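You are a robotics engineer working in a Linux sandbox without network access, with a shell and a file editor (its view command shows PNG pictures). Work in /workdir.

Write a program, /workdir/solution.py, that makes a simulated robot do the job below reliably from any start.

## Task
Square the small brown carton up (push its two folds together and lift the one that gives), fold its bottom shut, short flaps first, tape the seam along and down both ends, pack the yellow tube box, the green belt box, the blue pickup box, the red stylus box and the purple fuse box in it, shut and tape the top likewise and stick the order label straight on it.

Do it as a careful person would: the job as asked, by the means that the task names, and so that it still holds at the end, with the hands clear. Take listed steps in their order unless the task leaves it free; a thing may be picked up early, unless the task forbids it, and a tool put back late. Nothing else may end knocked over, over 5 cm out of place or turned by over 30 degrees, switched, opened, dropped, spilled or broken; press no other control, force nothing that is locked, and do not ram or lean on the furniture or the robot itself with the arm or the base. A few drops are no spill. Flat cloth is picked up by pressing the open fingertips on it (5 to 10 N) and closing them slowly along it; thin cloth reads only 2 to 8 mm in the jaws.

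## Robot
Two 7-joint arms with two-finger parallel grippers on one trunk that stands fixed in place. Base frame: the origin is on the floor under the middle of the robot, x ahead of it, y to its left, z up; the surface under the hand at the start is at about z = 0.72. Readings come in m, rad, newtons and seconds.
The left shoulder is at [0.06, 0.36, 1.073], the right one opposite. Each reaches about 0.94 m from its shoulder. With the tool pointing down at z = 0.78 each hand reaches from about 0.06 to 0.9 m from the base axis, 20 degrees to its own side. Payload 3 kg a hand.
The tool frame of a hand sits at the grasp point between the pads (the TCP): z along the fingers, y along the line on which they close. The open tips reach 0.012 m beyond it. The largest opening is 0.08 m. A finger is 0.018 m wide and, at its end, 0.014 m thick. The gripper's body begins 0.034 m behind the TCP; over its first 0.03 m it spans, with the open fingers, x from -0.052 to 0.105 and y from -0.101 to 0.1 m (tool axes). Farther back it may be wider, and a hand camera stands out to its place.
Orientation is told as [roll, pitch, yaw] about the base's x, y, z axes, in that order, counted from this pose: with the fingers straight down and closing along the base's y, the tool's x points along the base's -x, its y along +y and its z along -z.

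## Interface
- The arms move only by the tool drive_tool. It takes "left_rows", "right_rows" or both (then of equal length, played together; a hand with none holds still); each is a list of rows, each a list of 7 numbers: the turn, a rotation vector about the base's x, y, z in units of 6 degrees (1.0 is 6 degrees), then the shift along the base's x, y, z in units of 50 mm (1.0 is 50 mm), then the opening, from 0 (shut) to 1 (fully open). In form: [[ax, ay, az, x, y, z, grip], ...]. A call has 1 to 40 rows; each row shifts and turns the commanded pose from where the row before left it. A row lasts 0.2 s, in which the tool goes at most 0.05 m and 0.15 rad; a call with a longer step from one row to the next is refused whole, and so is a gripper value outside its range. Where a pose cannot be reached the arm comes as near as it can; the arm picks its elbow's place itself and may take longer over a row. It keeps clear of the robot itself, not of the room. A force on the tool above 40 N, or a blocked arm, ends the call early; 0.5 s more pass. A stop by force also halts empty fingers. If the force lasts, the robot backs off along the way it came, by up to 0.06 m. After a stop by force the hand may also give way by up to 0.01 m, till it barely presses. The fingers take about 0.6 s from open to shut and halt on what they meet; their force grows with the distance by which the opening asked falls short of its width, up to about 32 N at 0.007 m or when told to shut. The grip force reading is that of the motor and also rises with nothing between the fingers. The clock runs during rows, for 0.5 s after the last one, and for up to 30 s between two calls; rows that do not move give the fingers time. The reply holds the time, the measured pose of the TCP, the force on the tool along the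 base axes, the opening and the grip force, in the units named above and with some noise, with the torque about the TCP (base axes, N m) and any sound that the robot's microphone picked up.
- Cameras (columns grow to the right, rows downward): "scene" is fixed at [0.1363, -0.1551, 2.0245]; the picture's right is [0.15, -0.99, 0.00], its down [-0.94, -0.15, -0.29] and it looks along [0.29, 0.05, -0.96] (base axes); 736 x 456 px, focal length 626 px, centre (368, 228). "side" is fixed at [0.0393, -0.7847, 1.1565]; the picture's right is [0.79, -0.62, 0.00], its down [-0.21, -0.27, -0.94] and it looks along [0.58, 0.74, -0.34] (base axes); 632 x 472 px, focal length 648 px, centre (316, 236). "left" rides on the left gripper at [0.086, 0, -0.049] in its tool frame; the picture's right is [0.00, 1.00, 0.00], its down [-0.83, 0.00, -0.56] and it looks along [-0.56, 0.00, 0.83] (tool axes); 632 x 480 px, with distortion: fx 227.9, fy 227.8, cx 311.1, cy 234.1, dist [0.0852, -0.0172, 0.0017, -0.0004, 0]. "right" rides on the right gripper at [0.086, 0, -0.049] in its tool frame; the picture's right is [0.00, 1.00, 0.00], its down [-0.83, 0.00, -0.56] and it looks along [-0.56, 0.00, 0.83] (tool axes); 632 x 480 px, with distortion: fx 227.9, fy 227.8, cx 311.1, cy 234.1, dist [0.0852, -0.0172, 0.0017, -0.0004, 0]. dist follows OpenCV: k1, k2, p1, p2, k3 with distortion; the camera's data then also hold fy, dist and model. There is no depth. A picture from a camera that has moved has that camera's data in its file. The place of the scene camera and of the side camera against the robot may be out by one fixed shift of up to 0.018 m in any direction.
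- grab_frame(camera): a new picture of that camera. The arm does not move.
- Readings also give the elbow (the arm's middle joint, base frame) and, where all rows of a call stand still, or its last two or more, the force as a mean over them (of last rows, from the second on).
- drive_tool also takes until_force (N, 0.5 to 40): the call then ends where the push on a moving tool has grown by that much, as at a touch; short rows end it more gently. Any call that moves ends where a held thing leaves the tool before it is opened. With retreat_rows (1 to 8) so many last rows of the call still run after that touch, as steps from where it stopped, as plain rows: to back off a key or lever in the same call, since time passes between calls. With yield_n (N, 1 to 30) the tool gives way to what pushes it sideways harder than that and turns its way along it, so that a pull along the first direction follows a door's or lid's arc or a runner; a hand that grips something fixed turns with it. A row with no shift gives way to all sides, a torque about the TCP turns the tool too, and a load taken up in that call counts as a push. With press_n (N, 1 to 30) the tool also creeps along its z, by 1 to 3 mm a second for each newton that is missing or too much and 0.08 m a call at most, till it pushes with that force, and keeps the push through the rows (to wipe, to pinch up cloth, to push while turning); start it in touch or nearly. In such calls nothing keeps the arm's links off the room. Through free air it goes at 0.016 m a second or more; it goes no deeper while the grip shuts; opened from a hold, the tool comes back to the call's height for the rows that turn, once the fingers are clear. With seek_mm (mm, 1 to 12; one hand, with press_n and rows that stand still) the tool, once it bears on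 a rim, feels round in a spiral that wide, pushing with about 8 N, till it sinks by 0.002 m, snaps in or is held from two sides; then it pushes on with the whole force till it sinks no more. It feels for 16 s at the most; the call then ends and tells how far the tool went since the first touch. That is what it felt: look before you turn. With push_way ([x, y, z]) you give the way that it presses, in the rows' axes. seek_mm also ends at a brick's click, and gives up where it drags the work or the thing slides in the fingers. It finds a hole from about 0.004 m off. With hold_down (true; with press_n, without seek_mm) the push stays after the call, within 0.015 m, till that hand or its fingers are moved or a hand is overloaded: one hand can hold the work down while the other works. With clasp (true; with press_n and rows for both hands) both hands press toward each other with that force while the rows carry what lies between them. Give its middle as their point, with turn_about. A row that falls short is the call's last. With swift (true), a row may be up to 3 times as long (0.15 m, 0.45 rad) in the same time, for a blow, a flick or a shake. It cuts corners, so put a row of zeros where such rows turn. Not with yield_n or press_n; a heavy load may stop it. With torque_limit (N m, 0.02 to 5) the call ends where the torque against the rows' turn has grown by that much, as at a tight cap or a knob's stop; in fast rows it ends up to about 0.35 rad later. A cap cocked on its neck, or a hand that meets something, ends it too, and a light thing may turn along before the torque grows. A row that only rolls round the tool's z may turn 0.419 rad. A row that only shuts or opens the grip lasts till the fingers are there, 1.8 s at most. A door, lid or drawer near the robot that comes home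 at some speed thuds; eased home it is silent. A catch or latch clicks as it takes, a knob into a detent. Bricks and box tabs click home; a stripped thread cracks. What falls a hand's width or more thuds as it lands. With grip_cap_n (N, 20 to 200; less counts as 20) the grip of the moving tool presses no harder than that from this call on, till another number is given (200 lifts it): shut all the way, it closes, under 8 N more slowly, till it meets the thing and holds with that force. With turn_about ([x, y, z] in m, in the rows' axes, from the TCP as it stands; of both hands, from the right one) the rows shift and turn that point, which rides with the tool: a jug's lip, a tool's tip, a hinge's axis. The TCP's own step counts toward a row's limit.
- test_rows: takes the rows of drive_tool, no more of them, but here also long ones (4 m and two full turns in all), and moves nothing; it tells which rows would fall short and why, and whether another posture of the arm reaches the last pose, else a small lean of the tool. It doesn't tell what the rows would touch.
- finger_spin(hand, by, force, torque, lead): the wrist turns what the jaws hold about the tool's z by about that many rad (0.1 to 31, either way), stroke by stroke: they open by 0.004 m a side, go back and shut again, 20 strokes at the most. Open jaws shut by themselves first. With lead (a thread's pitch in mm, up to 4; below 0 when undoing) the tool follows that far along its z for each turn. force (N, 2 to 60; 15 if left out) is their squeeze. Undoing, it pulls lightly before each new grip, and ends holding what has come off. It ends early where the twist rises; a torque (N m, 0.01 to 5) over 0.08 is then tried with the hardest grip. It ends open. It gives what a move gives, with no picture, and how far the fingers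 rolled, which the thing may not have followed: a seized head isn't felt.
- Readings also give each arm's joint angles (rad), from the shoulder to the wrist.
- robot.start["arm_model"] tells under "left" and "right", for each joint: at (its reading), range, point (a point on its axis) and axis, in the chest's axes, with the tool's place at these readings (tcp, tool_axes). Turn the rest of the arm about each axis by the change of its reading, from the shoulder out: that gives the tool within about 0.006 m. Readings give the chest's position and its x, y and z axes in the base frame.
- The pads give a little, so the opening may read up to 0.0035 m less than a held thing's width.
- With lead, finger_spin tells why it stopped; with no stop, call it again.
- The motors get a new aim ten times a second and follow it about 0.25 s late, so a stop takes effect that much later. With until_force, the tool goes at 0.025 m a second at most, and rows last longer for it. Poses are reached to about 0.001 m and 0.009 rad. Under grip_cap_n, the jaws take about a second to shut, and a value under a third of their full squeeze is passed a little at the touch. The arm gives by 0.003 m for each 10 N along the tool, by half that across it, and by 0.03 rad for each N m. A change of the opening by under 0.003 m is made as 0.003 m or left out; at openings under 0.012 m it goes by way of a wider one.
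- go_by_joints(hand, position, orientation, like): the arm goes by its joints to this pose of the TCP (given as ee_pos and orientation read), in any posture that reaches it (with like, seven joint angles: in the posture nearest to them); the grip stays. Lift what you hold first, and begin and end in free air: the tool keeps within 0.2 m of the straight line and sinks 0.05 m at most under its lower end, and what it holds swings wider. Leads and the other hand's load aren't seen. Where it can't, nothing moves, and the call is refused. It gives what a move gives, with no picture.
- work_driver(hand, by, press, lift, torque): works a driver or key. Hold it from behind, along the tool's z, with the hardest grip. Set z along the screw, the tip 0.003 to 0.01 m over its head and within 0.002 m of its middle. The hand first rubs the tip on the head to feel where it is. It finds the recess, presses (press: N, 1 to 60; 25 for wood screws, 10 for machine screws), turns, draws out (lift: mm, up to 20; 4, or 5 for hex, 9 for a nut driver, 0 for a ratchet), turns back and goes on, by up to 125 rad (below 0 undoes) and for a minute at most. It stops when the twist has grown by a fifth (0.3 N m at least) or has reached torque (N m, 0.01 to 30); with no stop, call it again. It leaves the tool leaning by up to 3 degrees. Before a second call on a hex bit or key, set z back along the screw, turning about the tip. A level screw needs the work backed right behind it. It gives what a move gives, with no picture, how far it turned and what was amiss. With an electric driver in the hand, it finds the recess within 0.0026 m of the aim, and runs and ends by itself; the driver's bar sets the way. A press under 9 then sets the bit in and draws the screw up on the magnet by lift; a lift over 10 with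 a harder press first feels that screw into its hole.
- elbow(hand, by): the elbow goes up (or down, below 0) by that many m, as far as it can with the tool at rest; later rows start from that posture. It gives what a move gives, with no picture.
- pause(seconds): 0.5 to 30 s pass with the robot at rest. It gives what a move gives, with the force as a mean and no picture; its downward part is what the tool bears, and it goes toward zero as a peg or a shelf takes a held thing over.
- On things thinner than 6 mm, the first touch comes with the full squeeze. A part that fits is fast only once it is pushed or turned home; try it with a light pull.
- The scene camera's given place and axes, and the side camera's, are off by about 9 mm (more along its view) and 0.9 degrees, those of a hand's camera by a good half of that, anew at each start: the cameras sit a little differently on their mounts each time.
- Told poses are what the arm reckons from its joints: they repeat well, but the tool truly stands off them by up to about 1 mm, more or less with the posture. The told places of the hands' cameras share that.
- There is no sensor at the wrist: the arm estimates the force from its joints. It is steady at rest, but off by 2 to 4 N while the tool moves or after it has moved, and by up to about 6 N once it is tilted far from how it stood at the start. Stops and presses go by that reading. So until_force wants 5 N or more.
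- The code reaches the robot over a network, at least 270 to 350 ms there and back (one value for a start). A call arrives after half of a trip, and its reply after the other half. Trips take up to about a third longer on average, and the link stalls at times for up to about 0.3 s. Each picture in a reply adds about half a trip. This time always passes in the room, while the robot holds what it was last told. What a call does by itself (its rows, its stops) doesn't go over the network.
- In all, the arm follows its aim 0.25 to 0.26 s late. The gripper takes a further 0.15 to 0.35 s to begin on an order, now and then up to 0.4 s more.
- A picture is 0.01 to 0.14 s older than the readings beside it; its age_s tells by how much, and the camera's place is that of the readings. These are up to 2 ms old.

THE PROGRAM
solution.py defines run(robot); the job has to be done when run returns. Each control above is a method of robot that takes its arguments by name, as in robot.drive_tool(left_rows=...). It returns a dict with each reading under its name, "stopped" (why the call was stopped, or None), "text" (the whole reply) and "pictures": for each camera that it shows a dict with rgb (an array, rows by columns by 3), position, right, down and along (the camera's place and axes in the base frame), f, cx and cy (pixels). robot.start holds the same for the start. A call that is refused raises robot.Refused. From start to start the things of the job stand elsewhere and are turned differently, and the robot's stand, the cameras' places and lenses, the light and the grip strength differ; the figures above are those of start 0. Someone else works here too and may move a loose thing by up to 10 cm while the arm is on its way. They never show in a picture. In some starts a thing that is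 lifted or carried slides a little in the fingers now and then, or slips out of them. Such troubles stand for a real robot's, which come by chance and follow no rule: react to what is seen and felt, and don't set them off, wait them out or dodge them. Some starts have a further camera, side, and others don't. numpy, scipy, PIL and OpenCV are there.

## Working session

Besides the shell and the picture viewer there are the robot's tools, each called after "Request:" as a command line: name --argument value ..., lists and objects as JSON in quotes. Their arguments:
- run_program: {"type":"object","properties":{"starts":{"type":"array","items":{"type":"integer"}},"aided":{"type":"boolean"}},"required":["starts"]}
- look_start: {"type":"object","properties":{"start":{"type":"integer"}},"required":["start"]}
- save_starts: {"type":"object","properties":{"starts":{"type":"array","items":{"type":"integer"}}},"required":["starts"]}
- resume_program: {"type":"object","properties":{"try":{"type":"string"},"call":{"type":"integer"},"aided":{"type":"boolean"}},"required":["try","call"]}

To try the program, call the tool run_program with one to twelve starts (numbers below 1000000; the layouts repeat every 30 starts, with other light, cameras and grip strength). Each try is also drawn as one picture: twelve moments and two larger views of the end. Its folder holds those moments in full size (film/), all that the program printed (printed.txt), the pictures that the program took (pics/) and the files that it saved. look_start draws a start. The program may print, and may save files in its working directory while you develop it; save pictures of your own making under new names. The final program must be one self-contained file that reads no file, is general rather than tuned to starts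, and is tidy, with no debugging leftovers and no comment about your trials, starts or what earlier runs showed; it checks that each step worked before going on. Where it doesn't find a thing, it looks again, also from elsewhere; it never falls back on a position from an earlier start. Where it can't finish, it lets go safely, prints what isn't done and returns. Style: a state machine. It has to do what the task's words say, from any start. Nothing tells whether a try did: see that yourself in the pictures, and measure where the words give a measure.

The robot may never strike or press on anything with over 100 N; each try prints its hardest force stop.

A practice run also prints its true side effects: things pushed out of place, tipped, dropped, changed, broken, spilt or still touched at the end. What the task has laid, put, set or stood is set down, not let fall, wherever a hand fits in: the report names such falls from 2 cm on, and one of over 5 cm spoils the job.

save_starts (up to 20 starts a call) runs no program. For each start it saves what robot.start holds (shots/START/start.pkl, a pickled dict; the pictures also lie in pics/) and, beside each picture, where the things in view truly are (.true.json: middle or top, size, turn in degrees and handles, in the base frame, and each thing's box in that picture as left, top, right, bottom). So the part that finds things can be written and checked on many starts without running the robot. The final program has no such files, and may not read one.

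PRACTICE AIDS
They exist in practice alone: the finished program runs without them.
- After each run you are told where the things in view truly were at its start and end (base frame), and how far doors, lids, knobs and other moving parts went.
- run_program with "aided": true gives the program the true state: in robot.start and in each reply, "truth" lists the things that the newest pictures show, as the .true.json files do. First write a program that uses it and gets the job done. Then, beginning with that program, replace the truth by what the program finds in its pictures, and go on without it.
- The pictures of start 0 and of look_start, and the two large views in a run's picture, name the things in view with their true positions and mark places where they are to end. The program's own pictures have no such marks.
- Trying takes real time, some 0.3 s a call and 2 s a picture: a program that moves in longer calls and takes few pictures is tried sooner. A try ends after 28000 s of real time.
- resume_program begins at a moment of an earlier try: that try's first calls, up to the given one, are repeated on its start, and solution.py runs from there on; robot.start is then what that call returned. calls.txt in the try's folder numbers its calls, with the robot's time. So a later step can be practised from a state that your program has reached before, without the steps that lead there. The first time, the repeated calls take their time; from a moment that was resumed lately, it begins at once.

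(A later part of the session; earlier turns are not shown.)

```bash
cd /workdir; cat src/40_grasps.py src/50_paths.py
```

```text
# -------------------------------------------------------------------------------------- grasps

LEFT_SHOULDER = vec(0.06, 0.36, 1.073)
SPARE_OPENING = 0.018


def surface_points(middle, size, spacing=0.012):
    """Points all over a block that lies along the axes."""
    grids = [np.linspace(-s / 2, s / 2, max(2, int(s / spacing) + 1)) for s in size]
    points = np.array(list(itertools.product(*grids)))
    return points[np.isclose(np.abs(points), np.divide(size, 2)).any(axis=1)] + middle


HAND_POINTS = np.vstack([
    surface_points((0, 0, -0.05), (0.042, 0.204, 0.032)),
    surface_points((0, 0, -0.1), (0.06, 0.204, 0.068), 0.02),
    surface_points((-0.041, 0, -0.062), (0.022, 0.04, 0.048)),
    surface_points((0.093, 0, -0.06), (0.036, 0.036, 0.036)),
    surface_points((0, 0, -0.2), (0.1, 0.1, 0.14), 0.03)])
FINGER_POINTS = np.vstack([surface_points((0, 0.007, 0), (0.018, 0.014, 0.024), 0.007),
                           surface_points((0, 0.0135, -0.023), (0.018, 0.027, 0.022), 0.009)])


def clearance(pose, obstacles):
    """How far the hand stays from the obstacles, at a pose and on its way there and away."""
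    finger = FINGER_POINTS + Y * pose.opening / 2
    points = np.vstack([HAND_POINTS, finger, finger * vec(1, -1, 1)]) @ pose.R.T
    places = (pose, pose.back(0.025), pose.back(0.06), pose + Z * 0.03)
    points = np.vstack([points + place.p for place in places])
    return min(block.distance(points).min() for block in obstacles)


def stretch(pose):
    """How far from the shoulder the left wrist has to be for a pose."""
    wrist = pose.back(0.207).p - LEFT_SHOULDER
    along = wrist @ pose.R[:, 2]
    return math.hypot(along, np.linalg.norm(wrist - along * pose.R[:, 2]) - 0.088)


def effort(pose, obstacles):
    """How awkward a pose is for the left hand, or None if it cannot be taken."""
    twist = abs(heading("left", pose.R) + 60 - bearing(pose.p - LEFT_SHOULDER))
    if twist > 150 or max(stretch(pose), stretch(pose + Z * 0.1)) > 0.705:
        return None
    room = clearance(pose, obstacles)
    if room < 0.002:
        return None
    return twist / 180 + max(0, stretch(pose) - 0.66) * 20 + max(0, 0.008 - room) * 200


@dataclass
class Grip:
    """A way to hold a box, told in the box's own axes so that it holds wherever the box is.

    With a roll or a yaw the jaws meet the box askew and straighten it as they shut. A box that
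    lies on the wrong face is set down leaning, so that it falls on the right one.
    """
    quarter_turns: int
    depth: float
    offset: float = 0.0     # of the fingers from the box's middle, toward the camera
    pitch: float = 0.0
    roll: float = 0.0
    yaw: float = 0.0
    lean: tuple = (0.0, 0.0, 0.0)       # a rotation vector

    def width(self, box):
        return box.size[1 - self.quarter_turns % 2]

    def oddness(self):
        return (abs(self.offset) * 20 - self.depth * 120 + abs(self.pitch) / 40 + abs(self.roll) / 12
                + abs(self.yaw) / 15)

    def pose(self, box):
        width, (s, c) = self.width(box), sincos(abs(self.yaw))
        depth = self.depth + width / 2 * sincos(abs(self.roll))[0]
        R = box.R @ downward(azimuth(90 * self.quarter_turns + self.yaw))
        point = box.point(0, 0, box.size[2] / 2 - depth) + R[:, 0] * self.offset
        R = R @ rot(Y, self.pitch) @ rot(X, self.roll)
        return tip(point, R, (width + 2 * FINGER_EDGE * s) / c + SPARE_OPENING)


def packing_reach(item):
    """Where along the seam the hand goes for an item, clear of both standing short flaps."""
    return math.copysign(np.clip(abs(item.near), 0.017, 0.043), item.near)


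def packing_grips(box, item):
    """The grips with which a box can go straight into its place."""
    depth = 0.012 if item.base else 0.007 + (item.size[2] - 0.026) / 2
    offset = abs(item.near) - abs(packing_reach(item))
    grips = [Grip(k, depth, offset) for k in range(4)]
    return [grip for grip in grips if abs(grip.width(box) - item.size[1]) < 0.002]


def turning_grips(box, item):
    """The grips with which a box can be tipped over on to the face on which it is packed."""
    short = int(np.argmin(np.abs(box.size[:2] - item.size[2])))
    lean = (Y, X)[short] * (math.atan2(box.size[short], box.size[2]) + 0.22)
    floor = [Block(-Z, np.eye(3), vec(2, 2, 2))]
    grips = [Grip(k, depth, pitch=pitch, lean=tuple(lean * way)) for k, depth, pitch, way
             in itertools.product(range(4), (0.014, 0.009), (0, -18, 18, -35, 35), (1, -1))]
    return [grip for grip in grips if grip.pose(box).opening <= OPEN
            and clearance(grip.pose(resting(np.zeros(3), turn(grip.lean), box.size)), floor) > 0.003]


def resting(point, R, size):
    """A box with these axes that stands on a level floor, with its middle over a point of it."""
    return Block(point + Z * (np.abs(R[2]) @ size / 2), R, size)


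def moving_grips(box):
    """All grips with which a box can be put somewhere else."""
    grips = [Grip(k, depth, end * (box.size[k % 2] / 2 - 0.014), pitch, roll, yaw)
             for k, depth, end, pitch, roll, yaw in itertools.product(
                 range(4), (0.014, 0.009), (0, -1, 1), (0, -18, 18, -35, 35, -50, 50),
                 range(-30, 31, 10), (0, -13, 13))]
    return [grip for grip in grips if grip.pose(box).opening <= OPEN]


def ranked(grips, box, obstacles):
    """The best grips that the left hand can take, the easiest first."""
    near = [block for block in obstacles if block.distance(box.p) < 0.25]
    costs = ((effort(grip.pose(box), near), grip) for grip in sorted(grips, key=Grip.oddness))
    costs = ((cost + grip.oddness(), grip) for cost, grip in costs if cost is not None)
    return [grip for _, grip in sorted(itertools.islice(costs, 40), key=FIRST)]


# --------------------------------------------------------------------------------------- paths

def lookout(carton, side, distance=0.15):
    """The pose from which the hand on one side (1 left, -1 right) sees the whole carton."""
    point = carton.point(side * distance)
    point[2] = max(0.98, 2 * carton.middle[2] - BOARD_TOP + (0.135 if carton.posture == "inverted"
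                                                             else 0.2))
    return Pose(point, downward(carton.left * side, 20 + (distance - 0.15) * 60), OPEN)


def carried(pose, start, end, R=np.eye(3), **how):
    """The pose of a hand that has taken a point of what it holds elsewhere and turned it by R."""
    return Pose(end + R @ (pose.p - start), R @ pose.R, **how)


def squaring_paths(carton):
    """Both hands push the folds together, the right one lifts its fold and bends it past square.

    Card springs back, so the fold is held well beyond the square for a while.
    """
    Q, begin = rot(Z, carton.yaw), max(2.0, 90 - carton.skew)
    fold = vec(carton.x, carton.y, BOARD_TOP) - Q @ Y * (LENGTH + WIDTH * sincos(begin)[1]) / 2

    def squeeze(angle):
        return np.interp(angle, [5, 10, 20, 40, 70], [0.0105, 0.007, 0.004, 0.002, 0.001])

    def pusher(angle, push):
        lean, z = np.clip(angle - 16, 0, 42), np.interp(angle, [20, 50], [0.0025, 0.0035])
        s, c = sincos(lean)
        heel = min(2 * FINGER_EDGE, (0.0065 - z) / max(s, 1e-6)) * c
        y = LENGTH + WIDTH * sincos(angle)[1] + heel - push
        return tip(fold + Q @ vec(0, y, z), Q @ downward(-Y, -lean), SHUT, x=-FINGER_EDGE)

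    def pad(y, z, roll):
        R = Q @ rot(X, roll) @ downward(-X)
        return tip(fold + Q @ vec(-0.015, y, CARD + z), R, OPEN, y=-OPEN / 2)

    def lifter(angle, push):
        y = push - np.interp(angle, [2, 70], [0, 0.002])
        return pad(y, WIDTH * sincos(angle)[0] - 0.0017, 12)

    def bender(angle, up):
        s, c = sincos(angle)
        return pad(WIDTH * (sincos(max(71.5, begin + 3))[1] - c), WIDTH * s + up, 3)

    left, right = ([pose + Z * 0.1, pose + Z * 0.012, pose.but(speed=0.02)]
                   for pose in (pusher(begin, -0.005), lifter(begin, -0.005)))
    for angle in [begin] + [a for a in (5, 8, 12, 16, 20, 25, 30, 40, 50, 60, 68) if a > begin]:
        speed = GENTLE if angle == begin else 0.03
        left.append(pusher(angle, squeeze(angle)).but(speed=speed, wait=0.4 * (angle == begin)))
        right.append(lifter(angle, squeeze(angle)).but(speed=speed))
    last, first = left[-1].but(wait=0, speed=FAST), max(75, begin + 6)
    left += [last + Q @ vec(0, y, z) for y, z in ((0.011, 0), (0.02, 0.01), (0.035, 0.04),
                                                  (0.06, 0.09), (0.08, 0.16))]
    right += [bender(first, -0.005).but(speed=0.015, wait=0.4),
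              bender(first + 4, -0.0055).but(speed=GENTLE), bender(92, -0.006).but(speed=0.06)]
    right += [bender(angle, up).but(speed=SLOW)
              for angle, up in ((102, -0.005), (112, -0.004), (124, -0.003))]
    right += [bender(133, -0.002).but(speed=GENTLE, wait=4.0)]
    right += [bender(angle, up).but(speed=SLOW) for angle, up in (
        (125, 0.002), (110, 0.004), (100, 0.008), (90, 0.02), (85, 0.05))]
    return left, right


def short_flap_path(carton, side, end, peak, hold):
    """Fingertips drag a short flap (end 1 near, -1 far) inward by its edge and on past level."""
    along = azimuth(carton.yaw - carton.skew) * side
    inward = -end * side * np.cross(Z, along)
    hinge = carton.point(0, end * SHORT_HINGE, -SHORT_DROP) + along * 0.03
    begin = carton.flaps[(1 - end) // 2]

    def at(reach, up, **how):
        return tip(hinge + inward * reach + Z * up, downward(along, -12), SHUT, **how)

    def arc(angle, **how):
        s, c = sincos(angle)
        if angle > 90:
            return at(0.048 * s + 0.014, 0.048 * c + 0.002, **how)
        press = np.interp(angle, [40, 70], [0.003, 0])
        return at(FLAP * s - 0.006, FLAP * c + 0.002 - press, **how)

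    path = [arc(begin) + Z * 0.04, arc(begin) + Z * 0.011, arc(begin, speed=GENTLE)]
    path += [arc(angle, speed=0.09) for angle in range(-15, 106, 15) if begin + 5 < angle < peak]
    return path + [arc(peak, speed=0.09, wait=hold), arc(100, speed=SLOW), arc(90, speed=SLOW),
                   at(0.058, 0.03, speed=0.15), at(0.058, 0.105)]


def long_flap_push(carton, side, angle, near, radius=0.056, gap=0.0, speed=SLOW):
    """The pose in which a hand leans on the outside of a long flap that stands at this angle."""
    outward, (s, c) = carton.left * side, sincos(angle)
    lean = np.interp(angle, [0, 45], [35, 42])
    way, normal, R = Z * c - outward * s, outward * c + Z * s, downward(outward, lean)
    hinge = carton.point(side * LONG_HINGE, near)
    if angle < -lean:       # the flap's edge rests on the side of the fingers
        if side < 0:        # turned, so that the low camera keeps off the label feeder
            R = rot(Z, np.interp(angle, [-70, -36], [min(0, 82 - carton.yaw), 0])) @ R
        point = hinge + way * FLAP + normal * 0.002 + outward * gap + R[:, 2] * (FLAP - radius)
        leading = -0.014 * np.sign(round(R[:, 1] @ outward, 3))
        return tip(point, R, SHUT, x=-FINGER_EDGE, y=leading, speed=speed)
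    edge = -FINGER_EDGE if angle < 90 - lean else FINGER_EDGE
    return tip(hinge + way * radius + normal * (0.002 + gap), R, 0.028, x=edge, speed=speed)


def sweeping_path(carton, side, end, near):
    """A hand comes in behind a long flap and sweeps it up to an angle; near(angle) tells where."""
    begin = max(-100, carton.flaps[2 + (1 - side) // 2] - 22)
    start = long_flap_push(carton, side, begin, near(begin), gap=0.012 if begin < -50 else 0.004)
    angles = [a for a in (-100, -85, -70, -55, -36, -20, 0, 20, 40) if begin <= a < end] + [end]
    return ([(start + carton.left * side * 0.03 + Z * 0.1).but(speed=FAST),
             (start + carton.left * side * 0.015 + Z * 0.04).but(speed=0.15), start.but(speed=0.08)]
            + [long_flap_push(carton, side, angle, near(angle)) for angle in angles])


def long_flap_drag(carton, side, angle, down=0.0, speed=0.07):
    """Fingertips on the edge of a long flap: dragging it so does not topple an empty carton."""
    s, c = sincos(angle)
    inward = -carton.left * side
    down += np.interp(angle, [0, 20, 45, 70], [0.0055, 0.005, 0.003, 0])
    hinge = carton.point(side * LONG_HINGE, 0.075 if side > 0 else -0.045, -down)
    if side > 0:
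        point = hinge + inward * 0.069 * s + Z * (0.069 * c + 0.002 * s)
        return tip(point, downward(carton.near, 10), SHUT, x=FINGER_EDGE, speed=speed)
    R = downward(-inward, np.interp(angle, [0, 45], [22, 42]))
    if angle < 48:
        return tip(hinge + 0.069 * (inward * s + Z * c), R, SHUT, x=-0.002, speed=speed)
    point = hinge + 0.058 * (inward * s + Z * c) + 0.002 * (Z * s - inward * c)
    return tip(point, R, SHUT, x=FINGER_EDGE, speed=speed)


def dragging_path(carton, side, end):
    """A hand comes down on the edge of a long flap and drags it inward to an angle."""
    begin = min(45, carton.flaps[2 + (1 - side) // 2])
    start = long_flap_drag(carton, side, begin, speed=GENTLE)
    return ([(start + carton.left * side * 0.03 + Z * 0.06).but(speed=FAST),
             (start + Z * 0.03).but(speed=0.15), (start + Z * 0.014).but(speed=0.08),
             start.but(wait=0.2)]
            + [long_flap_drag(carton, side, angle) for angle in (8, 15, 30, 45, 60, 75, 90)
               if begin < angle <= end])


def seam_pin(carton, angle, up=0.0, **how):
    """The left hand with one finger on the left long flap; at 90 degrees it pins both flaps."""
    s, c = sincos(angle)
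    opening = np.interp(angle, [0, 60], [OPEN, 0.048])
    point = carton.point(LONG_HINGE - 0.045 * s + 0.002 * c - opening / 2, 0.078,
                         0.045 * c + 0.002 * s + up)
    return tip(point, downward(carton.near, 10), opening, x=FINGER_EDGE, **how)


def straddling(carton, angle, up=0.0, **how):
    """The left hand with a finger on each long flap while both stand at this angle."""
    s, c = sincos(angle)
    return tip(carton.point(0, 0.078, 0.045 * c + 0.002 * s + up), downward(carton.near, 10),
               2 * (LONG_HINGE - 0.045 * s + 0.002 * c), x=FINGER_EDGE, **how)


def side_pin(carton, up, **how):
    """The left hand on the shut carton, clear of the gun's way and of the robot's trunk."""
    R = downward(carton.left, np.interp(carton.x, [0.42, 0.45], [36, 45]))
    return tip(carton.point(0.052, 0, 0.002 + up), R, OPEN, x=FINGER_EDGE, **how)


def spreading_path(carton, side):
    """A hand reaches into the carton and bends a long flap far outward, so that it stays level."""
    outward = carton.left * side

    def at(angle, gap=0.0, up=0.0, **how):
        s, c = sincos(angle)
        lean = np.interp(angle, [10, 70], [25, 10])
        radius = np.interp(angle, [0, 45], [0.053, 0.045])
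        point = (carton.point(side * LONG_HINGE, 0.02, up) + radius * (outward * s + Z * c)
                 + (0.002 + gap) * (Z * s - outward * c))
        edge = FINGER_EDGE if angle < 90 + lean else -FINGER_EDGE
        return tip(point, downward(outward, lean), SHUT, x=edge, **how)

    begin = min(0, -carton.flaps[2 + (1 - side) // 2])
    return ([at(0, -0.06, 0.1), at(begin, 0.016, 0.05), at(begin, 0.016, speed=SLOW)]
            + [at(angle, speed=0.09) for angle in (begin, 15, 30, 45, 60, 80, 99, 101, 120, 135)]
            + [at(147, speed=0.09, wait=4.0), at(120, speed=0.15), at(101, speed=0.15),
               at(99, 0.01, speed=0.15), at(99, 0.04, speed=0.15), at(99, 0.04, 0.1)])


END_WALL = LENGTH / 2 + CARD + 0.012    # where the roller's axle is when it touches an end


def gun_grasp(gun, roll=5):
    """The open hand at the gun's handle; rolled, its body keeps off the feeder beside it."""
    return Pose(gun.point(0, 0, -0.005), gun.R @ rot(X, roll) @ downward(-X), 0.044)


def gun_lifting(gun):
    """The hand raises the gun's handle while the board bears its head, till it hangs steeply.

    Lifted level, the gun would swivel between the pads.
    """
    grasp, path = gun_grasp(gun, 0), []
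    for angle in (4, 10, 18, 27, 35):
        s, c = sincos(angle)
        path.append(Pose(grasp.p + Z * (0.178 * s + 0.039 * (c - 1)), grasp.R @ rot(Y, -angle),
                         speed=SLOW))
    return path


def gun_pose(carton, slide, near, up, slope, speed=0.05, wait=0.0):
    """The right hand with the gun's roller at a place over the seam and its handle at a slope."""
    s, c = sincos(slope)
    R = frame(carton.left, -(carton.near * c + Z * s))
    R = rot(Z, -carton.skew * np.interp(up, [-0.01, 0.005], [1, 0])) @ R   # flat on the end walls
    return Pose(carton.point(0, near, up + 0.002) - R @ (ROLLER + slide), R, None, speed, wait)
```

```bash
cd /workdir; sed -n 1,370p src/60_job.py
```

```text
# ----------------------------------------------------------------------------------------- job

SQUARE_UP, FOLD_BOTTOM, TAPE_BOTTOM, PACK, FOLD_TOP, TAPE_TOP, STOW_GUN, STICK_LABEL = STEPS = (
    "square the carton up", "fold its bottom shut", "tape its bottom", "pack the boxes",
    "fold its top shut", "tape its top", "put the tape gun back", "stick the label on")
TRIES = {"assess": 60, "pack": 18, "clear": 6, "square": 6, "fold_short": 7, "fold_long": 7,
         "pin": 8, "inspect_flaps": 12, "tape": 9, "inspect_tape": 9, "stow_gun": 5}
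OTHER_TRIES = 4


class Job:
    """The state machine: each state is a method that returns the name of the next one."""

    def __init__(self, robot):
        self.arms = Arms(robot)
        self.eyes = Eyes(self.arms)
        self.board = self.carton = None
        self.boxes = {}         # where the boxes outside the carton were last seen
        self.packed = []
        self.done = set()
        self.strips = Counter()     # of tape, by the carton's posture
        self.inspected = set()      # the postures in which taping is over
        self.gun_home = None        # where the tape gun first lay
        self.gun_slide = None       # how far it has slid in the right hand, while that holds it
        self.box_origin = None      # where the left hand took the box that it holds
        self.visits = Counter()

    def run(self, state):
        while state != "finished":
            self.visits[state] += 1
            if self.visits[state] > TRIES.get(state, OTHER_TRIES):
                print(f"Giving up: '{state}' did not succeed.")
                break
            try:
                state = getattr(self, state)()
            except Trouble as trouble:
                print(f"In '{state}': {trouble}")
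                self.withdraw()
                state = "assess" if self.carton else "survey"
        missing = [step for step in STEPS if step not in self.done]
        if missing:
            self.withdraw()
            print("Not done: " + "; ".join(missing) + ".")
        else:
            print("The carton is packed, taped and labelled.")

    # Looking

    def survey(self):
        """Find the board, calibrate the hand cameras on it, and find the carton and the boxes."""
        arms, eyes = self.arms, self.eyes
        elsewhere = vec(0.04, 0, 0.03) * (self.visits["survey"] - 1)
        arms.travel(*(Pose(vec(0.44, y, 1.06) + elsewhere, downward(-X), OPEN) for y in (0.14, -0.32)))
        views = eyes.look(*HANDS)
        board = eyes.find_board(views)
        if board is None:
            raise Trouble("the board is not in sight")
        middle = Carton("lying", *board.point(-0.02, 0.04, 0)[:2], 0, 88)
        arms.travel(lookout(middle, 1), lookout(middle, -1))
        views += eyes.look(*HANDS)
        arms.travel(Pose(board.point(-0.06, 0.25, 0.24), downward(-X), OPEN),
                    Pose(board.point(-0.09, -0.19, 0.25), downward(-X), OPEN))
        views += eyes.look(*HANDS)
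        views, self.board, self.carton = eyes.calibrate(views, board)
        for name in ITEMS:
            self.boxes[name] = eyes.find_box(views, name, self.board)
        return self.next_step()

    def assess(self):
        """Look at the carton from both sides and choose what to do with it."""
        for distance, up in ((0.15, 0.0), (0.22, 0.06), (0.14, 0.14)):
            self.arms.travel(*(lookout(self.carton, side, distance) + Z * up for side in (1, -1)))
            carton = self.eyes.find_carton(self.eyes.look(*HANDS), self.carton, self.board)
            if carton:
                self.carton = carton
                return self.next_step()
        raise Trouble("the carton is not in sight")

    def see_carton(self, views, flaps_known=False):
        """Measure the carton again in the middle of a step."""
        carton = self.eyes.find_carton(views, self.carton, self.board, flaps_known)
        if carton is None or carton.posture != self.carton.posture:
            raise Trouble("the carton does not stand as it should")
        self.carton = carton

    def next_step(self):
        carton = self.carton
        short, long = carton.flaps[:2], carton.flaps[2:]
        if carton.posture == "lying":
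            if any(box is None or self.in_the_way(box) for box in self.boxes.values()):
                return "clear"
            if abs(carton.skew) > 14:
                return "square"
            self.done.add(SQUARE_UP)
            return "stand"
        if carton.posture == "on end":
            return "set_upright"
        upright = carton.posture == "upright"
        if min(long) > FOLDED:
            self.done.add(FOLD_TOP if upright else FOLD_BOTTOM)
            if carton.posture not in self.inspected:
                return "inspect_tape"
            if STOW_GUN not in self.done and self.visits["stow_gun"] < (5 if upright else 2):
                return "stow_gun"
            return "label" if upright else "tip_over"
        if upright and len(self.packed) < len(ITEMS):
            return "spread" if max(long) > -60 else "pack"
        if min(long) > 40:
            return "pin"
        return "fold_short" if min(short) < 50 else "fold_long"

    def withdraw(self):
        """Set down what the hands hold, let go and take both hands up."""
        raising = (functools.partial(self.raise_hand, hand) for hand in HANDS)
        for attempt in (self.return_gun, self.return_box, self.lower_loads, *raising):
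            try:
                attempt()
            except Trouble as trouble:
                print(f"While withdrawing: {trouble}")
        self.gun_slide = self.box_origin = None
        self.arms.settle(*HANDS)

    def lower_loads(self):
        for hand in filter(self.arms.holds, HANDS):
            low = self.arms.aim[hand].at_height(BOARD_TOP + 0.02)
            self.arms.move(**{hand: [low.but(speed=GENTLE)]}, until_force=6)

    def raise_hand(self, hand):
        pose = self.arms.aim[hand].but(opening=min(OPEN, self.arms.width(hand) + 0.01))
        clear = pose + Z * 0.05 if pose.R[2, 2] < -0.85 else pose.back(0.05)
        rising = [clear.but(speed=SLOW), clear.at_height(1.06)] if pose.p[2] < 1.0 else []
        self.arms.move(**{hand: [pose.but(wait=0.2)] + rising}, grip_cap_n=FULL_GRIP)

    # Erecting

    def workplace(self, posture):
        """The carton at the place on the board where both arms get at it best."""
        x, y = self.board.p[:2]
        if posture == "upright":        # a low carton has to be farther from the leaflet
            ahead, best = -0.055, np.interp(x, [0.46, 0.51, 0.66], [-0.01, 0.03, -0.04])
        else:
            ahead = np.interp(x, [0.46, 0.51, 0.61], [-0.015, -0.022, -0.055])
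            best = np.interp(x, [0.51, 0.66], [0.03, -0.04])
        left = np.clip(best - y, 0.02, 0.08)
        x, y, _ = self.board.point(ahead, left, 0)
        return Carton(posture, x, y, np.interp(x, [0.405, 0.44, 0.555, 0.605], [124, 121, 99, 89]))

    def square(self):
        left, right = squaring_paths(self.carton)
        self.arms.move(left[:3], right[:3])
        self.arms.move(left[3:], right[3:])
        shift = self.carton.left * WIDTH * (0.245 - sincos(self.carton.skew)[0] / 2)
        self.carton = replace(self.carton, x=self.carton.x + shift[0], y=self.carton.y + shift[1],
                              skew=5.0)
        return "assess"

    def pinch(self, path):
        """Follow a path with the left hand and shut it on a flap."""
        self.arms.move(path + [path[-1].but(opening=SHUT, wait=0.4)])
        if not 0.0015 < self.arms.width("left") < 0.006:
            raise Trouble("the flap is not between the fingers")

    def stand(self):
        """Take the lying carton by its upper bottom flap and stand it on its head."""
        carton, goal = self.carton, self.workplace("inverted")
        goal.yaw += 4       # folding the short flaps turns it back
        start, R = carton.middle, carton.R
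        s, c = sincos(carton.skew)
        grasp = Pose(start + R @ vec(WIDTH / 2 * c + CARD / 2, -WIDTH / 2 * s, HEIGHT / 2 + 0.048),
                     frame(-R[:, 2], R[:, 1]), 0.048)
        over = Pose(grasp.p + vec(-0.07, 0, 0.1), rot(R[:, 1], 45) @ grasp.R, 0.048)
        self.arms.move([Pose(over.p + vec(0.05, 0.1, 0.06), downward(-X), 0.048)],
                       [lookout(goal, -1, 0.3)])
        self.arms.unwind("left", over + Z * 0.03, ELBOW_AHEAD)
        self.pinch([grasp.back(0.05), grasp.but(speed=0.08)])

        def held(pitch, share, z, **how):
            Q = rot(Z, (goal.yaw - carton.yaw) * share) @ rot(R[:, 1], pitch)
            place = start + (goal.middle - start) * min(1, pitch / 90)
            return carried(grasp, start, vec(place[0], place[1], z), Q, **how)

        low = goal.middle[2]
        down = held(90, 1, low, speed=GENTLE)
        self.arms.move([held(0, 0, start[2] + 0.04, speed=SLOW), held(20, 0.05, 0.88),
                        held(45, 0.15, 0.89), held(70, 0.3, 0.88), held(90, 0.45, 0.868),
                        held(90, 1, 0.865), held(90, 1, low + 0.012, speed=SLOW), down,
                        down.but(opening=0.032, wait=0.2), (down + Z * 0.07).but(speed=0.15)])
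        self.carton = replace(goal, skew=carton.skew)
        return "assess"

    def tip_over(self):
        """Tilt the taped carton away, pinch the flap that rises, and lay the carton on its end."""
        arms, carton, tilt = self.arms, self.carton, 27
        left, near = carton.left, carton.near
        foot = vec(carton.x, carton.y, BOARD_TOP)
        edge, Q = foot - near * 0.099, rot(left, tilt)

        def pressing(angle, press, **how):
            point = edge + rot(left, angle) @ (near * 0.028 - left * 0.01 + Z * (0.157 - press))
            return tip(point, downward(-near), 0.048, x=-FINGER_EDGE, **how)

        grasp = Pose(edge + Q @ near * 0.196 + left * LONG_HINGE - near * 0.028 - Z * 0.011,
                     frame(-near, Z), 0.032)
        over = Pose(grasp.p + near * 0.06 + Z * 0.15, rot(left, 45) @ grasp.R, 0.032)
        arms.move([Pose(over.p + Z * 0.07 + left * 0.05, downward(azimuth(carton.yaw - 45))), over,
                   grasp.back(0.08) + Z * 0.03, grasp.back(0.08)],
                  [None, pressing(0, -0.12) - left * 0.1, pressing(0, -0.06)])
        arms.move(right=[pressing(0, -0.012, speed=0.08, wait=0.2)])
        arms.settle("right")
        arms.move(right=[pressing(0, 0.004, speed=GENTLE, wait=0.2)])
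        arms.move(right=[pressing(angle, 0.004, speed=0.06) for angle in (3, 6, 10, 15, 20, 24, tilt)])
        self.pinch([grasp.back(0.04).but(speed=0.15), grasp.but(speed=0.06)])
        goal = self.workplace("on end")
        start = edge + Q @ (foot + Z * 0.0785 - edge)
        end = goal.middle

        def held(angle, place, **how):
            share = (angle - tilt) / (90 - tilt)
            R = rot(Z, wrap(goal.yaw - carton.yaw) * share) @ rot(left, angle - tilt)
            return carried(grasp, start, place, R, **how)

        down = held(90, end, speed=GENTLE)
        arms.move([None, None, held(tilt, start + Z * 0.02), held(60, end + Z * 0.055),
                   held(90, end + Z * 0.03), held(90, end + Z * 0.012), down,
                   down.but(opening=0.032, wait=0.2), down.back(0.06).but(speed=0.15)],
                  [pressing(tilt, 0) + Z * 0.05 - left * 0.02, lookout(carton, -1, 0.3)])
        x, y, _ = end - goal.near * 0.0335
        self.carton = replace(goal, x=x, y=y, skew=-carton.skew)
        return "set_upright"

    def set_upright(self):
        """Pinch a top flap of the carton that lies on its end and stand it on its bottom."""
        carton, goal = self.carton, self.workplace("upright")
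        left, near = carton.left, carton.near
        start, end = carton.middle + near * 0.0335, goal.middle + Z * 0.0335
        grasp = Pose(start + near * 0.063 + left * LONG_HINGE + Z * 0.019,
                     rot(left, 10) @ frame(-near, Z), 0.048)

        def held(angle, place, **how):
            R = rot(Z, wrap(goal.yaw - carton.yaw) * angle / 90) @ rot(left, angle)
            return carried(grasp, start, place, R, **how)

        self.pinch([carried(grasp.back(0.065), start, start + Z * 0.06, rot(left, 20),
                            opening=0.048), grasp.back(0.055), grasp.but(speed=0.08)])
        down = held(90, end, speed=GENTLE)
        self.arms.move([held(0, start + Z * 0.04), held(45, (start + end) / 2 + Z * 0.063),
                        held(90, end + Z * 0.055), held(90, end + Z * 0.012), down,
                        down.but(opening=0.024, wait=0.2), down.back(0.1).but(speed=0.15)])
        self.carton = replace(goal, skew=carton.skew)
        return "assess"

    # Flaps

    def fold_short(self):
        carton = self.carton
        peak, hold = (106, 3.0) if carton.posture == "upright" else (120, 1.0)
        side = 1 if carton.y > -0.1 or carton.x < 0.54 else -1
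        worker, other = HANDS[::side]
        self.arms.move(**{other: [lookout(carton, -side, 0.28)]})
        for end, angle in ((-1, carton.flaps[1]), (1, carton.flaps[0])):
            if angle < 50:
                self.arms.move(**{worker: short_flap_path(carton, side, end, peak, hold)})
        self.carton = replace(carton, flaps=(62, 62) + carton.flaps[2:])
        return "assess"

    def fold_long(self):
        """Fold the long flaps over the short ones, one hand always holding down what is shut."""
        arms, carton = self.arms, self.carton
        left, upright = carton.left, carton.posture == "upright"
        if upright:
            rising = sweeping_path(carton, -1, 58, lambda angle: np.interp(
                angle, [-70, -20, 30], [0.05, 0, -0.048]))
            shutting = [long_flap_push(carton, -1, angle, -0.048, 0.052) for angle in (72, 86)]
            shutting.append(long_flap_push(carton, -1, 90, -0.048, 0.052, -0.004, GENTLE))
            pinning = [seam_pin(carton, -25, 0.06) + left * 0.02, seam_pin(carton, -25, 0.04),
                       seam_pin(carton, -25, 0.004, speed=SLOW)]
            pinning += [seam_pin(carton, angle, speed=SLOW) for angle in (0, 20, 40, 60, 75, 87)]
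            pinning.append(seam_pin(carton, 90, -0.007, speed=GENTLE))
        else:
            rising = dragging_path(carton, -1, 60)
            shutting = [long_flap_drag(carton, -1, angle) for angle in (75, 88)]
            pinning = dragging_path(carton, 1, 90) + [long_flap_drag(carton, 1, 90, 0.0065, GENTLE)]
        hold = tip(carton.point(0.029, 0, 0.001 - SHORT_DROP), downward(left, 12), OPEN,
                   x=FINGER_EDGE, speed=0.08)
        arms.move([(hold + Z * 0.1).but(speed=FAST), (hold + Z * 0.04).but(speed=0.15), hold], rising)
        arms.move([(hold + Z * 0.04 + left * 0.005).but(speed=FAST),
                   (hold + Z * 0.1 + left * 0.05).but(speed=FAST)], [None, None] + shutting)
        if upright:     # the left flap lies too far out for the pin to get behind it
            arms.move(sweeping_path(carton, 1, 60, lambda angle: -0.03)
                      + [long_flap_push(carton, 1, 30, -0.03, gap=0.02, speed=FAST)])
            arms.travel(Pose(carton.point(0.14, 0.04, 0.14), downward(azimuth(carton.yaw + 45), 5)),
                        elbow_swing=math.pi)
        arms.move(pinning)
        lifted = (shutting[-1] + Z * 0.03 - left * 0.01).but(speed=SLOW)
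        arms.move(right=[lifted, (lifted + Z * 0.09 - left * 0.12).but(speed=FAST)])
        self.carton = replace(carton, flaps=ALL_SHUT)
        return "inspect_flaps"

    def pin(self):
        """Hold the long flaps down again, a finger on each, after they were let go."""
        carton = self.carton
        self.arms.move(right=[lookout(carton, -1, 0.3)])
        self.arms.move([straddling(carton, 44, 0.08), straddling(carton, 44, 0.01, speed=SLOW)]
                       + [straddling(carton, angle, speed=0.03) for angle in (44, 55, 65, 75, 85)]
                       + [straddling(carton, 90, -0.007, speed=GENTLE)])
        self.carton = replace(carton, flaps=ALL_SHUT)
        return "inspect_flaps"

    def inspect_flaps(self):
        """See from two places that the left hand holds both long flaps shut."""
        views = []
        for distance in (0.2, 0.3):
            self.arms.move(right=[lookout(self.carton, -1, distance)])
            self.arms.settle("right")
            views += self.eyes.look("right")
        self.see_carton(views)
        if min(self.carton.flaps[2:]) < FOLDED:
            raise Trouble("the long flaps are not shut")
        self.done.add(FOLD_TOP if self.carton.posture == "upright" else FOLD_BOTTOM)
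        return "tape"

    def spread(self):
        carton = self.carton
        self.arms.move(spreading_path(carton, 1), spreading_path(carton, -1))
        self.carton = replace(carton, flaps=carton.flaps[:2] + (-85, -85))
        return "assess"

    # Tape

    def search_gun(self):
        """Look for the gun, from one place after another."""
        for x, y, z in ((-0.03, -0.3, 0.22), (-0.1, -0.22, 0.27), (0.02, -0.22, 0.27),
                        (-0.1, -0.4, 0.27)):
            self.arms.travel(right=Pose(self.board.point(x, y, z), downward(-X), OPEN))
            gun = self.eyes.find_gun(self.eyes.look("right"), self.board)
            if gun:
                self.gun_home = self.gun_home or gun
                return gun
        raise Trouble("the tape gun is not in sight")

    def drag_gun(self, gun):
        """Slide the gun back to its place with the fingertips on its hub."""
        start, end = (tip(place.point(*HUB), place.R @ downward(-X), 0.04)
                      for place in (gun, self.gun_home))
        self.arms.move(right=[self.arms.aim["right"] + Z * 0.03, start + Z * 0.07, start + Z * 0.01,
                              (start - Z * 0.004).but(speed=GENTLE),
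                              (end - Z * 0.004).but(speed=0.04), end + Z * 0.1])

    def take_gun(self):
        """Grip the handle with a finger against the roll, which braces the gun in the hand."""
        arms = self.arms
        self.done.discard(STOW_GUN)
        for _ in range(3):
            gun = self.search_gun()
            behind = gun_grasp(gun) + gun.R[:, 0] * 0.008
            arms.move(right=[behind + Z * 0.1, behind + Z * 0.057])
            if not arms.move(right=[behind.but(speed=GENTLE)], until_force=8):
                break
            self.drag_gun(gun)
        else:
            raise Trouble("there is no room for the fingers at the gun's handle")
        grasp = gun_grasp(gun) - gun.R[:, 0] * 0.001
        arms.move(right=[grasp.but(speed=GENTLE), grasp.but(opening=SHUT, wait=0.4)])
        if abs(arms.width("right") - 0.022) > 0.004:
            raise Trouble("the gun's handle is not between the fingers")
        self.gun_slide = np.zeros(3)
        lifting = gun_lifting(gun)
        arms.move(right=lifting + [lifting[-1].at_height(1.0) + X * 0.02, self.gun_beside()])

    def gun_beside(self):
```

```bash
cd /workdir; sed -n 370,710p src/60_job.py
```

```text
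    def gun_beside(self):
        pose = gun_pose(self.carton, 0, 0, 0.05, 90, FAST) - self.carton.left * 0.22
        return pose.at_height(max(1.0, pose.p[2]))

    def return_gun(self):
        """Lay the gun back in its place, if the right hand has it."""
        arms = self.arms
        if self.gun_slide is None or not arms.holds("right"):
            return
        home = replace(self.gun_home, p=self.gun_home.point(self.gun_slide[0], 0, 0.001))
        now, beside = arms.aim["right"], self.gun_beside()
        steep, *lowering = gun_lifting(home)[::-1]
        down = gun_grasp(home)
        path = [steep.at_height(1.0).but(speed=FAST) + X * 0.02]
        if (now.p - beside.p) @ self.carton.left > 0.05:
            path = [now.at_height(beside.p[2] + 0.03).but(speed=SLOW), beside] + path
        try:
            arms.move(right=path)
        except OutOfReach:
            arms.unwind("right", path[-1])
        arms.move(right=[steep + Z * 0.012, steep.but(speed=GENTLE), *lowering,
                         down.but(opening=SHUT, speed=GENTLE, wait=0.2), down, down + Z * 0.2])
        self.gun_slide = None
        arms.travel(right=Pose(home.p + vec(-0.04, 0.04, 0.28), downward(-X)))

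    def stow_gun(self):
        """Make sure that the gun lies in its place."""
        gun, home = self.search_gun(), self.gun_home
        off = np.linalg.norm(gun.p - home.p)
        if off < 0.02 and np.linalg.norm(rotvec(gun.R @ home.R.T)) < 0.2:
            self.done.add(STOW_GUN)
        else:
            self.take_gun()
            self.return_gun()
        return self.next_step()

    def tape(self):
        """Run the gun up the far end, along the seam and down the near end, and cut the tape.

        On the near end the roller's push pries the jaws apart, so the grip sets how hard it can
        be: hard enough to lay tape, but not to shove the carton. A weak grip gets better leverage
        from a flatter handle, and a strong one is eased.
        """
        arms, carton = self.arms, self.carton

        def at(*place, **how):
            return gun_pose(carton, self.gun_slide, *place, **how)

        for leeway in (0.003, 0.003, 0.01, 0.01):
            self.take_gun()
            arms.move(right=[at(-0.135, 0.04, 97, speed=FAST, wait=0.2)])
            slide = self.eyes.find_gun_slide()
            if slide is not None and slide[0] < leeway and abs(slide[2]) < 2 * leeway:
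                self.gun_slide = slide
                arms.move(right=[at(-0.127, -0.03, 97, speed=0.12), at(-0.12, -0.064, 97, speed=SLOW),
                                 at(0.008 - END_WALL, -0.064, 97, speed=0.03),
                                 at(0.026 - END_WALL, -0.006, 97, speed=0.06), at(-0.105, 0.018, 97)])
                if "rip" in arms.heard:
                    break
            self.return_gun()
        else:
            raise Trouble("the tape does not catch")
        arms.move(right=[at(-0.088, 0.018, 88), at(-0.085, 0.009, 87, speed=GENTLE),
                         at(-0.05, 0.009, 86)])
        pin = arms.aim["left"].but(opening=OPEN)
        arms.move([pin + Z * 0.05, pin + Z * 0.07 + carton.left * 0.14,
                   side_pin(carton, 0.05) + carton.left * 0.04, None,
                   side_pin(carton, 0.01, speed=SLOW), side_pin(carton, -0.008, speed=GENTLE)],
                  [None, None, None, at(0.04, 0.0085, 85, speed=SLOW)])
        arms.move(right=[at(0.097, 0.008, 82), at(0.112, 0.009, 72), at(0.124, 0.006, 52, speed=SLOW),
                         at(0.122, -0.003, 30, speed=SLOW, wait=0.2)])
        grip = arms.reading["right_grasp_force"]
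        speed = np.interp(grip, [24, TAPING_GRIP], [0.14, 0.07])
        for slope in (*range(round(np.interp(grip, [22, TAPING_GRIP], [18, 30])), 29, 3), 30):
            stroke = [at(0.122, -0.003, slope), at(END_WALL - 0.006, -0.004, slope, speed=0.03),
                      at(END_WALL - 0.012 - slope * 0.0004, -0.052, slope, speed=speed, wait=0.2)]
            if slope == 30 or arms.reaches("right", stroke):
                break
        arms.move(right=stroke + [at(0.112, -0.048, 40), at(0.122, -0.05, 55)],
                  grip_cap_n=TAPING_GRIP)
        self.strips[carton.posture] += 1
        arms.move(right=[at(0.16, -0.035, 55, speed=0.15), at(0.16, 0.1, 80, speed=0.15)],
                  grip_cap_n=FULL_GRIP)
        arms.move([side_pin(carton, 0.06) + carton.left * 0.03], [None, self.gun_beside()])
        arms.travel(lookout(carton, 1, 0.2))
        self.return_gun()
        return "inspect_tape"

    def inspect_tape(self):
        """Look at the seam and at both ends."""
        carton = self.carton
        poses = []
        for side in (1, -1):
            way = unit(carton.left * 0.6 - carton.near) * side
            poses.append(Pose(carton.point(0, 0, 0.14) + way * 0.15, downward(way), OPEN))
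        self.arms.travel(*poses)
        views = self.eyes.look(*HANDS)
        self.see_carton(views)
        self.arms.travel(lookout(carton, 1), lookout(carton, -1))
        if min(self.carton.flaps[2:]) > FOLDED:
            if self.eyes.taped(views, replace(self.carton, flaps=ALL_SHUT)):
                self.done.add(TAPE_TOP if carton.posture == "upright" else TAPE_BOTTOM)
            elif self.strips[carton.posture] < 3:
                print("The tape is not complete; laying another strip.")
                return "pin"
            self.inspected.add(carton.posture)
        return self.next_step()

    # Boxes

    def obstacles(self, but, carton=None):
        others = [box for name, box in self.boxes.items() if box and name != but]
        return furniture(self.board) + (carton or self.carton).panels() + others

    def in_the_way(self, box):
        """Whether a box lies where the carton or the hands around it have to go."""
        edge = max(0.235, self.workplace("upright").y - self.board.p[1] + 0.15)
        return ((box.corners() - self.board.p) @ self.board.R[:, 1]).min() < edge

    def search_box(self, name):
        """Look over the board, from one place after another, till a box is found."""
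        for x, y in ((-0.06, 0.28), (0.05, 0.4), (-0.16, 0.4), (0.0, 0.1), (-0.12, -0.05)):
            self.arms.travel(Pose(self.board.point(x, y, 0.3), downward(-X), OPEN))
            box = self.eyes.find_box(self.eyes.look("left"), name, self.board)
            if box:
                self.boxes[name] = box
                return box
        raise Trouble(f"the {name} is not in sight")

    def hover(self, name, grips):
        """Go above a box with the best of some grips that the arm can take, and look at it again.

        Returns that grip, or None if there is none.
        """
        for _ in range(3):
            box = self.boxes[name] or self.search_box(name)
            for grip in ranked(grips(box), box, self.obstacles(name))[:12]:
                pose = grip.pose(box)
                above = pose.back(0.09)
                path = [above.at_height(max(above.p[2], 0.95)), above]
                if self.arms.reaches("left", path + [pose]):
                    break
            else:
                return None
            self.arms.move(path)
            self.arms.settle("left")
            seen = self.eyes.find_box(self.eyes.look("left"), name, self.board, box)
            self.boxes[name] = seen
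            if (seen and np.abs(seen.corners() - box.corners()).max() < 0.012
                    and clearance(grip.pose(seen), self.obstacles(name)) > 0):
                return grip
            self.arms.move(path[:1])
        raise Trouble(f"the {name} is not where it was seen")

    def pick(self, name, grip):
        """Take the box under the left hand and lift it."""
        arms, box = self.arms, self.boxes[name]
        pose = grip.pose(box)
        arms.move([pose.back(0.03)])
        self.boxes[name] = None
        if arms.move([pose.but(speed=GENTLE)], until_force=8):
            raise Trouble(f"the fingers met something at the {name}")
        arms.move([pose.but(opening=SHUT, wait=0.4)], grip_cap_n=LIGHT_GRIP)
        if abs(arms.width("left") - grip.width(box)) > 0.006:
            raise Trouble(f"the {name} is not between the fingers")
        self.box_origin = Pose(pose.p, pose.R)
        arms.move([(self.box_origin + Z * 0.03).but(speed=SLOW), self.box_origin.at_height(0.93)])

    def put(self, pose):
        """Set the box in the left hand down, and rise from it."""
        arms = self.arms
        arms.move([(pose + Z * 0.02).but(speed=0.15)])
        arms.move([pose.but(speed=GENTLE)], until_force=7)
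        self.box_origin = None
        free = arms.aim["left"].but(opening=arms.width("left") + 0.01)
        arms.move([free.but(wait=0.2), free.back(0.03).but(speed=SLOW),
                   free.back(0.03).at_height(0.96)], grip_cap_n=FULL_GRIP)

    def return_box(self):
        """Set the box in the left hand down where it was taken, if there is one."""
        if self.box_origin and self.arms.holds("left"):
            self.arms.move([self.arms.aim["left"].at_height(0.94), self.box_origin.at_height(0.94)])
            self.put(self.box_origin)

    def parking(self, name, box, grip):
        """Free places beside the work for a held box, as it would lie there, the best first."""
        later = replace(self.workplace("upright"), flaps=(0, 0, -80, -80))
        obstacles = self.obstacles(name) + later.panels()
        level, item = replace(grip, roll=0.0, yaw=0.0), ITEMS[name]
        places = []
        for x, y, yaw in itertools.product((-0.1, -0.04, 0.02, 0.08), (0.31, 0.46), (0, -90, 180)):
            floor = self.board.point(x, y, 0 if y < BOARD_SIZE[1] / 2 else TABLE_TOP - BOARD_TOP)
            spot = resting(floor, rot(Z, yaw - 90 * grip.quarter_turns + 180) @ turn(grip.lean),
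                           box.size)
            gap = min(block.distance(spot.p) for block in obstacles[2:]) - max(box.size) / 2
            if gap < 0.025 or self.in_the_way(spot):
                continue
            cost = effort(level.pose(spot), obstacles)
            later_grips = packing_grips(spot, item) if item.lies_flat(box) else [level]
            if cost is not None and ranked(later_grips, spot, obstacles):
                places.append((cost + np.linalg.norm(spot.p - box.p), spot))
        return [(spot, level.pose(spot)) for _, spot in sorted(places, key=FIRST)]

    def shift_box(self, name, grip=None):
        """Move a box to a place where it is out of the way and easy to take."""
        grip = grip or self.hover(name, moving_grips)
        if grip is None:
            raise Trouble(f"there is no way to take the {name}")
        taking = grip.pose(self.boxes[name])
        for spot, pose in self.parking(name, self.boxes[name], grip):
            if self.arms.reaches("left", [taking, taking.at_height(0.93), pose.at_height(0.93), pose]):
                break
        else:
            raise Trouble(f"there is no free place for the {name}")
        self.pick(name, grip)
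        pose = (pose + Z * 0.001).but(opening=None)
        self.arms.move([pose.at_height(0.93)])
        self.put(pose)
        self.boxes[name] = None if any(grip.lean) else spot

    def clear(self):
        """Move the boxes out of the space that the work needs."""
        self.arms.move(right=[lookout(self.carton, -1, 0.3).but(R=downward(-X))])
        for name in ITEMS:
            if self.in_the_way(self.boxes[name] or self.search_box(name)):
                self.shift_box(name)
        return "assess"

    def pack(self):
        """Put the next box in its place in the carton."""
        arms = self.arms
        name = next(name for name in ITEMS if name not in self.packed)
        item = ITEMS[name]
        if np.linalg.norm(arms.aim["right"].p - lookout(self.carton, -1, 0.25).p) > 0.03:
            arms.move(right=[lookout(self.carton, -1, 0.25)])
        if self.boxes[name] is None and self.lies_inside(name):     # it slipped into the carton
            return self.count_packed(name)
        grip = self.hover(name, lambda box: (
            packing_grips if item.lies_flat(box) else turning_grips)(box, item))
        if grip is None or any(grip.lean):
            self.shift_box(name, grip)
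            return "pack"

        def place(carton):
            reach = packing_reach(item)
            z = BOARD_TOP + 2 * CARD + item.base + item.size[2] + 0.001 - grip.depth + FINGER_TIP
            pose = Pose(carton.point(item.left, reach), downward(carton.near * -np.sign(reach)))
            return pose.at_height(max(z, carton.rim - 0.031))

        self.pick(name, grip)
        arms.move([place(self.carton).at_height(0.94)])
        arms.settle("left")
        self.see_carton(self.eyes.look(*HANDS), flaps_known=True)
        self.put(place(self.carton))
        arms.settle("left")
        if not (self.eyes.shows_inside(self.eyes.look("left"), self.carton, name)
                or self.lies_inside(name)):
            raise Trouble(f"the {name} is not in the carton")
        return self.count_packed(name)

    def lies_inside(self, name):
        """Look into the carton for a box, from the near end and from the side."""
        for way in (self.carton.near, self.carton.left):
            self.arms.travel(Pose(self.carton.point(0, 0, 0.16) - way * 0.05, downward(way), OPEN))
            if self.eyes.shows_inside(self.eyes.look("left"), self.carton, name):
                return True
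        return False

    def count_packed(self, name):
        self.packed.append(name)
        if len(self.packed) < len(ITEMS):
            return "pack"
        self.done.add(PACK)
        return "assess"

    # Label

    def label(self):
        """Lay the label beside the seam with the right hand and press it on with the left."""
        arms, carton = self.arms, self.carton
        left, near = carton.left, carton.near
        for x, z, camera_side in ((-0.02, 0.24, -Y), (0.03, 0.2, -X)):
            arms.travel(right=Pose(self.board.point(x, -0.208, z), downward(camera_side), OPEN))
            label = self.eyes.find_label(self.eyes.look("right"), self.board)
            if label:
                break
        else:
            raise Trouble("the label is not in sight")
        R = label.R @ rot(Y, 50) @ frame(X, -Y)
        grasp = tip(label.point(-0.033, 0, 0.001), R, 0.032)
        shut = grasp.but(opening=SHUT, speed=0.01)
        arms.move(right=[grasp.back(0.06) + Z * 0.05, grasp.back(0.03).but(speed=SLOW),
                         grasp.but(speed=0.05, wait=0.2)])
        arms.move(right=[(shut + vec(x, 0, z)).but(wait=0.4) for x, z in (   # glue lets go slowly
            (0, 0), (0.005, 0.01), (0.0055, 0.013), (0.006, 0.016), (0.007, 0.019), (0.008, 0.026))])
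        middle, (s, c) = carton.point(0.036, 0, 0.002), sincos(50)
        R = frame(-near * c - Z * s, -left)

        def laying(angle, up=0.0, **how):
            sine, cosine = sincos(angle)
            return tip(middle - near * 0.045 + 0.06 * (near * cosine + Z * sine)
                       + 0.019 * (near * c + Z * s) + Z * up, R, **how)

        way = unit(left - near)
        pin = tip(middle - near * 0.028, downward(way, 35), SHUT, x=FINGER_EDGE)
        arms.move([None, None, pin + way * 0.12 + Z * 0.12, pin + way * 0.07 + Z * 0.07],
                  [(shut + vec(0.01, 0, 0.035)).but(speed=0.06),
                   (shut + vec(-0.05, 0, 0.12)).but(speed=0.15), laying(55, 0.05), laying(55, 0.008)])
        laid = laying(2, speed=0.06, wait=0.2)
        arms.move([None] * 5 + [(pin + way * 0.005 + Z * 0.012).but(speed=SLOW),
                                (pin - Z * 0.004).but(speed=GENTLE, wait=0.2)],
                  [laying(angle, speed=0.06) for angle in (55, 40, 25, 12)] + [laid])
        free = laid.but(opening=0.01, speed=0.02, wait=0.4)
        arms.move(right=[free] + [free + near * d + Z * 0.002 for d in (0.006, 0.012, 0.025)]
                  + [(free + near * 0.04 + Z * 0.02).but(speed=0.06, wait=0),
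                     (free + near * 0.04 + Z * 0.15 - left * 0.2).but(speed=FAST, wait=0)])
        path = [pin + Z * 0.025]
        for along in (0.0, 0.03):
            press = tip(middle + near * along, downward(left), SHUT)
            path += [press + Z * 0.02, (press + Z * 0.008).but(speed=SLOW),
                     (press - Z * 0.003).but(speed=0.012, wait=0.4),
                     (press + Z * 0.02).but(speed=SLOW)]
        arms.move(path + [path[-1] + Z * 0.08])
        return "inspect_label"

    def inspect_label(self):
        for distance, up in ((0.15, 0.0), (0.13, 0.05), (0.2, 0.0)):
            self.arms.travel(*(lookout(self.carton, side, distance) + Z * up for side in (1, -1)))
            views = self.eyes.look(*HANDS)
            self.see_carton(views)
            if self.eyes.labelled(views, self.carton):
                self.done.add(STICK_LABEL)
                return "finished"
        raise Trouble("the label is not straight on the carton")


def run(robot):
    Job(robot).run("survey")
```

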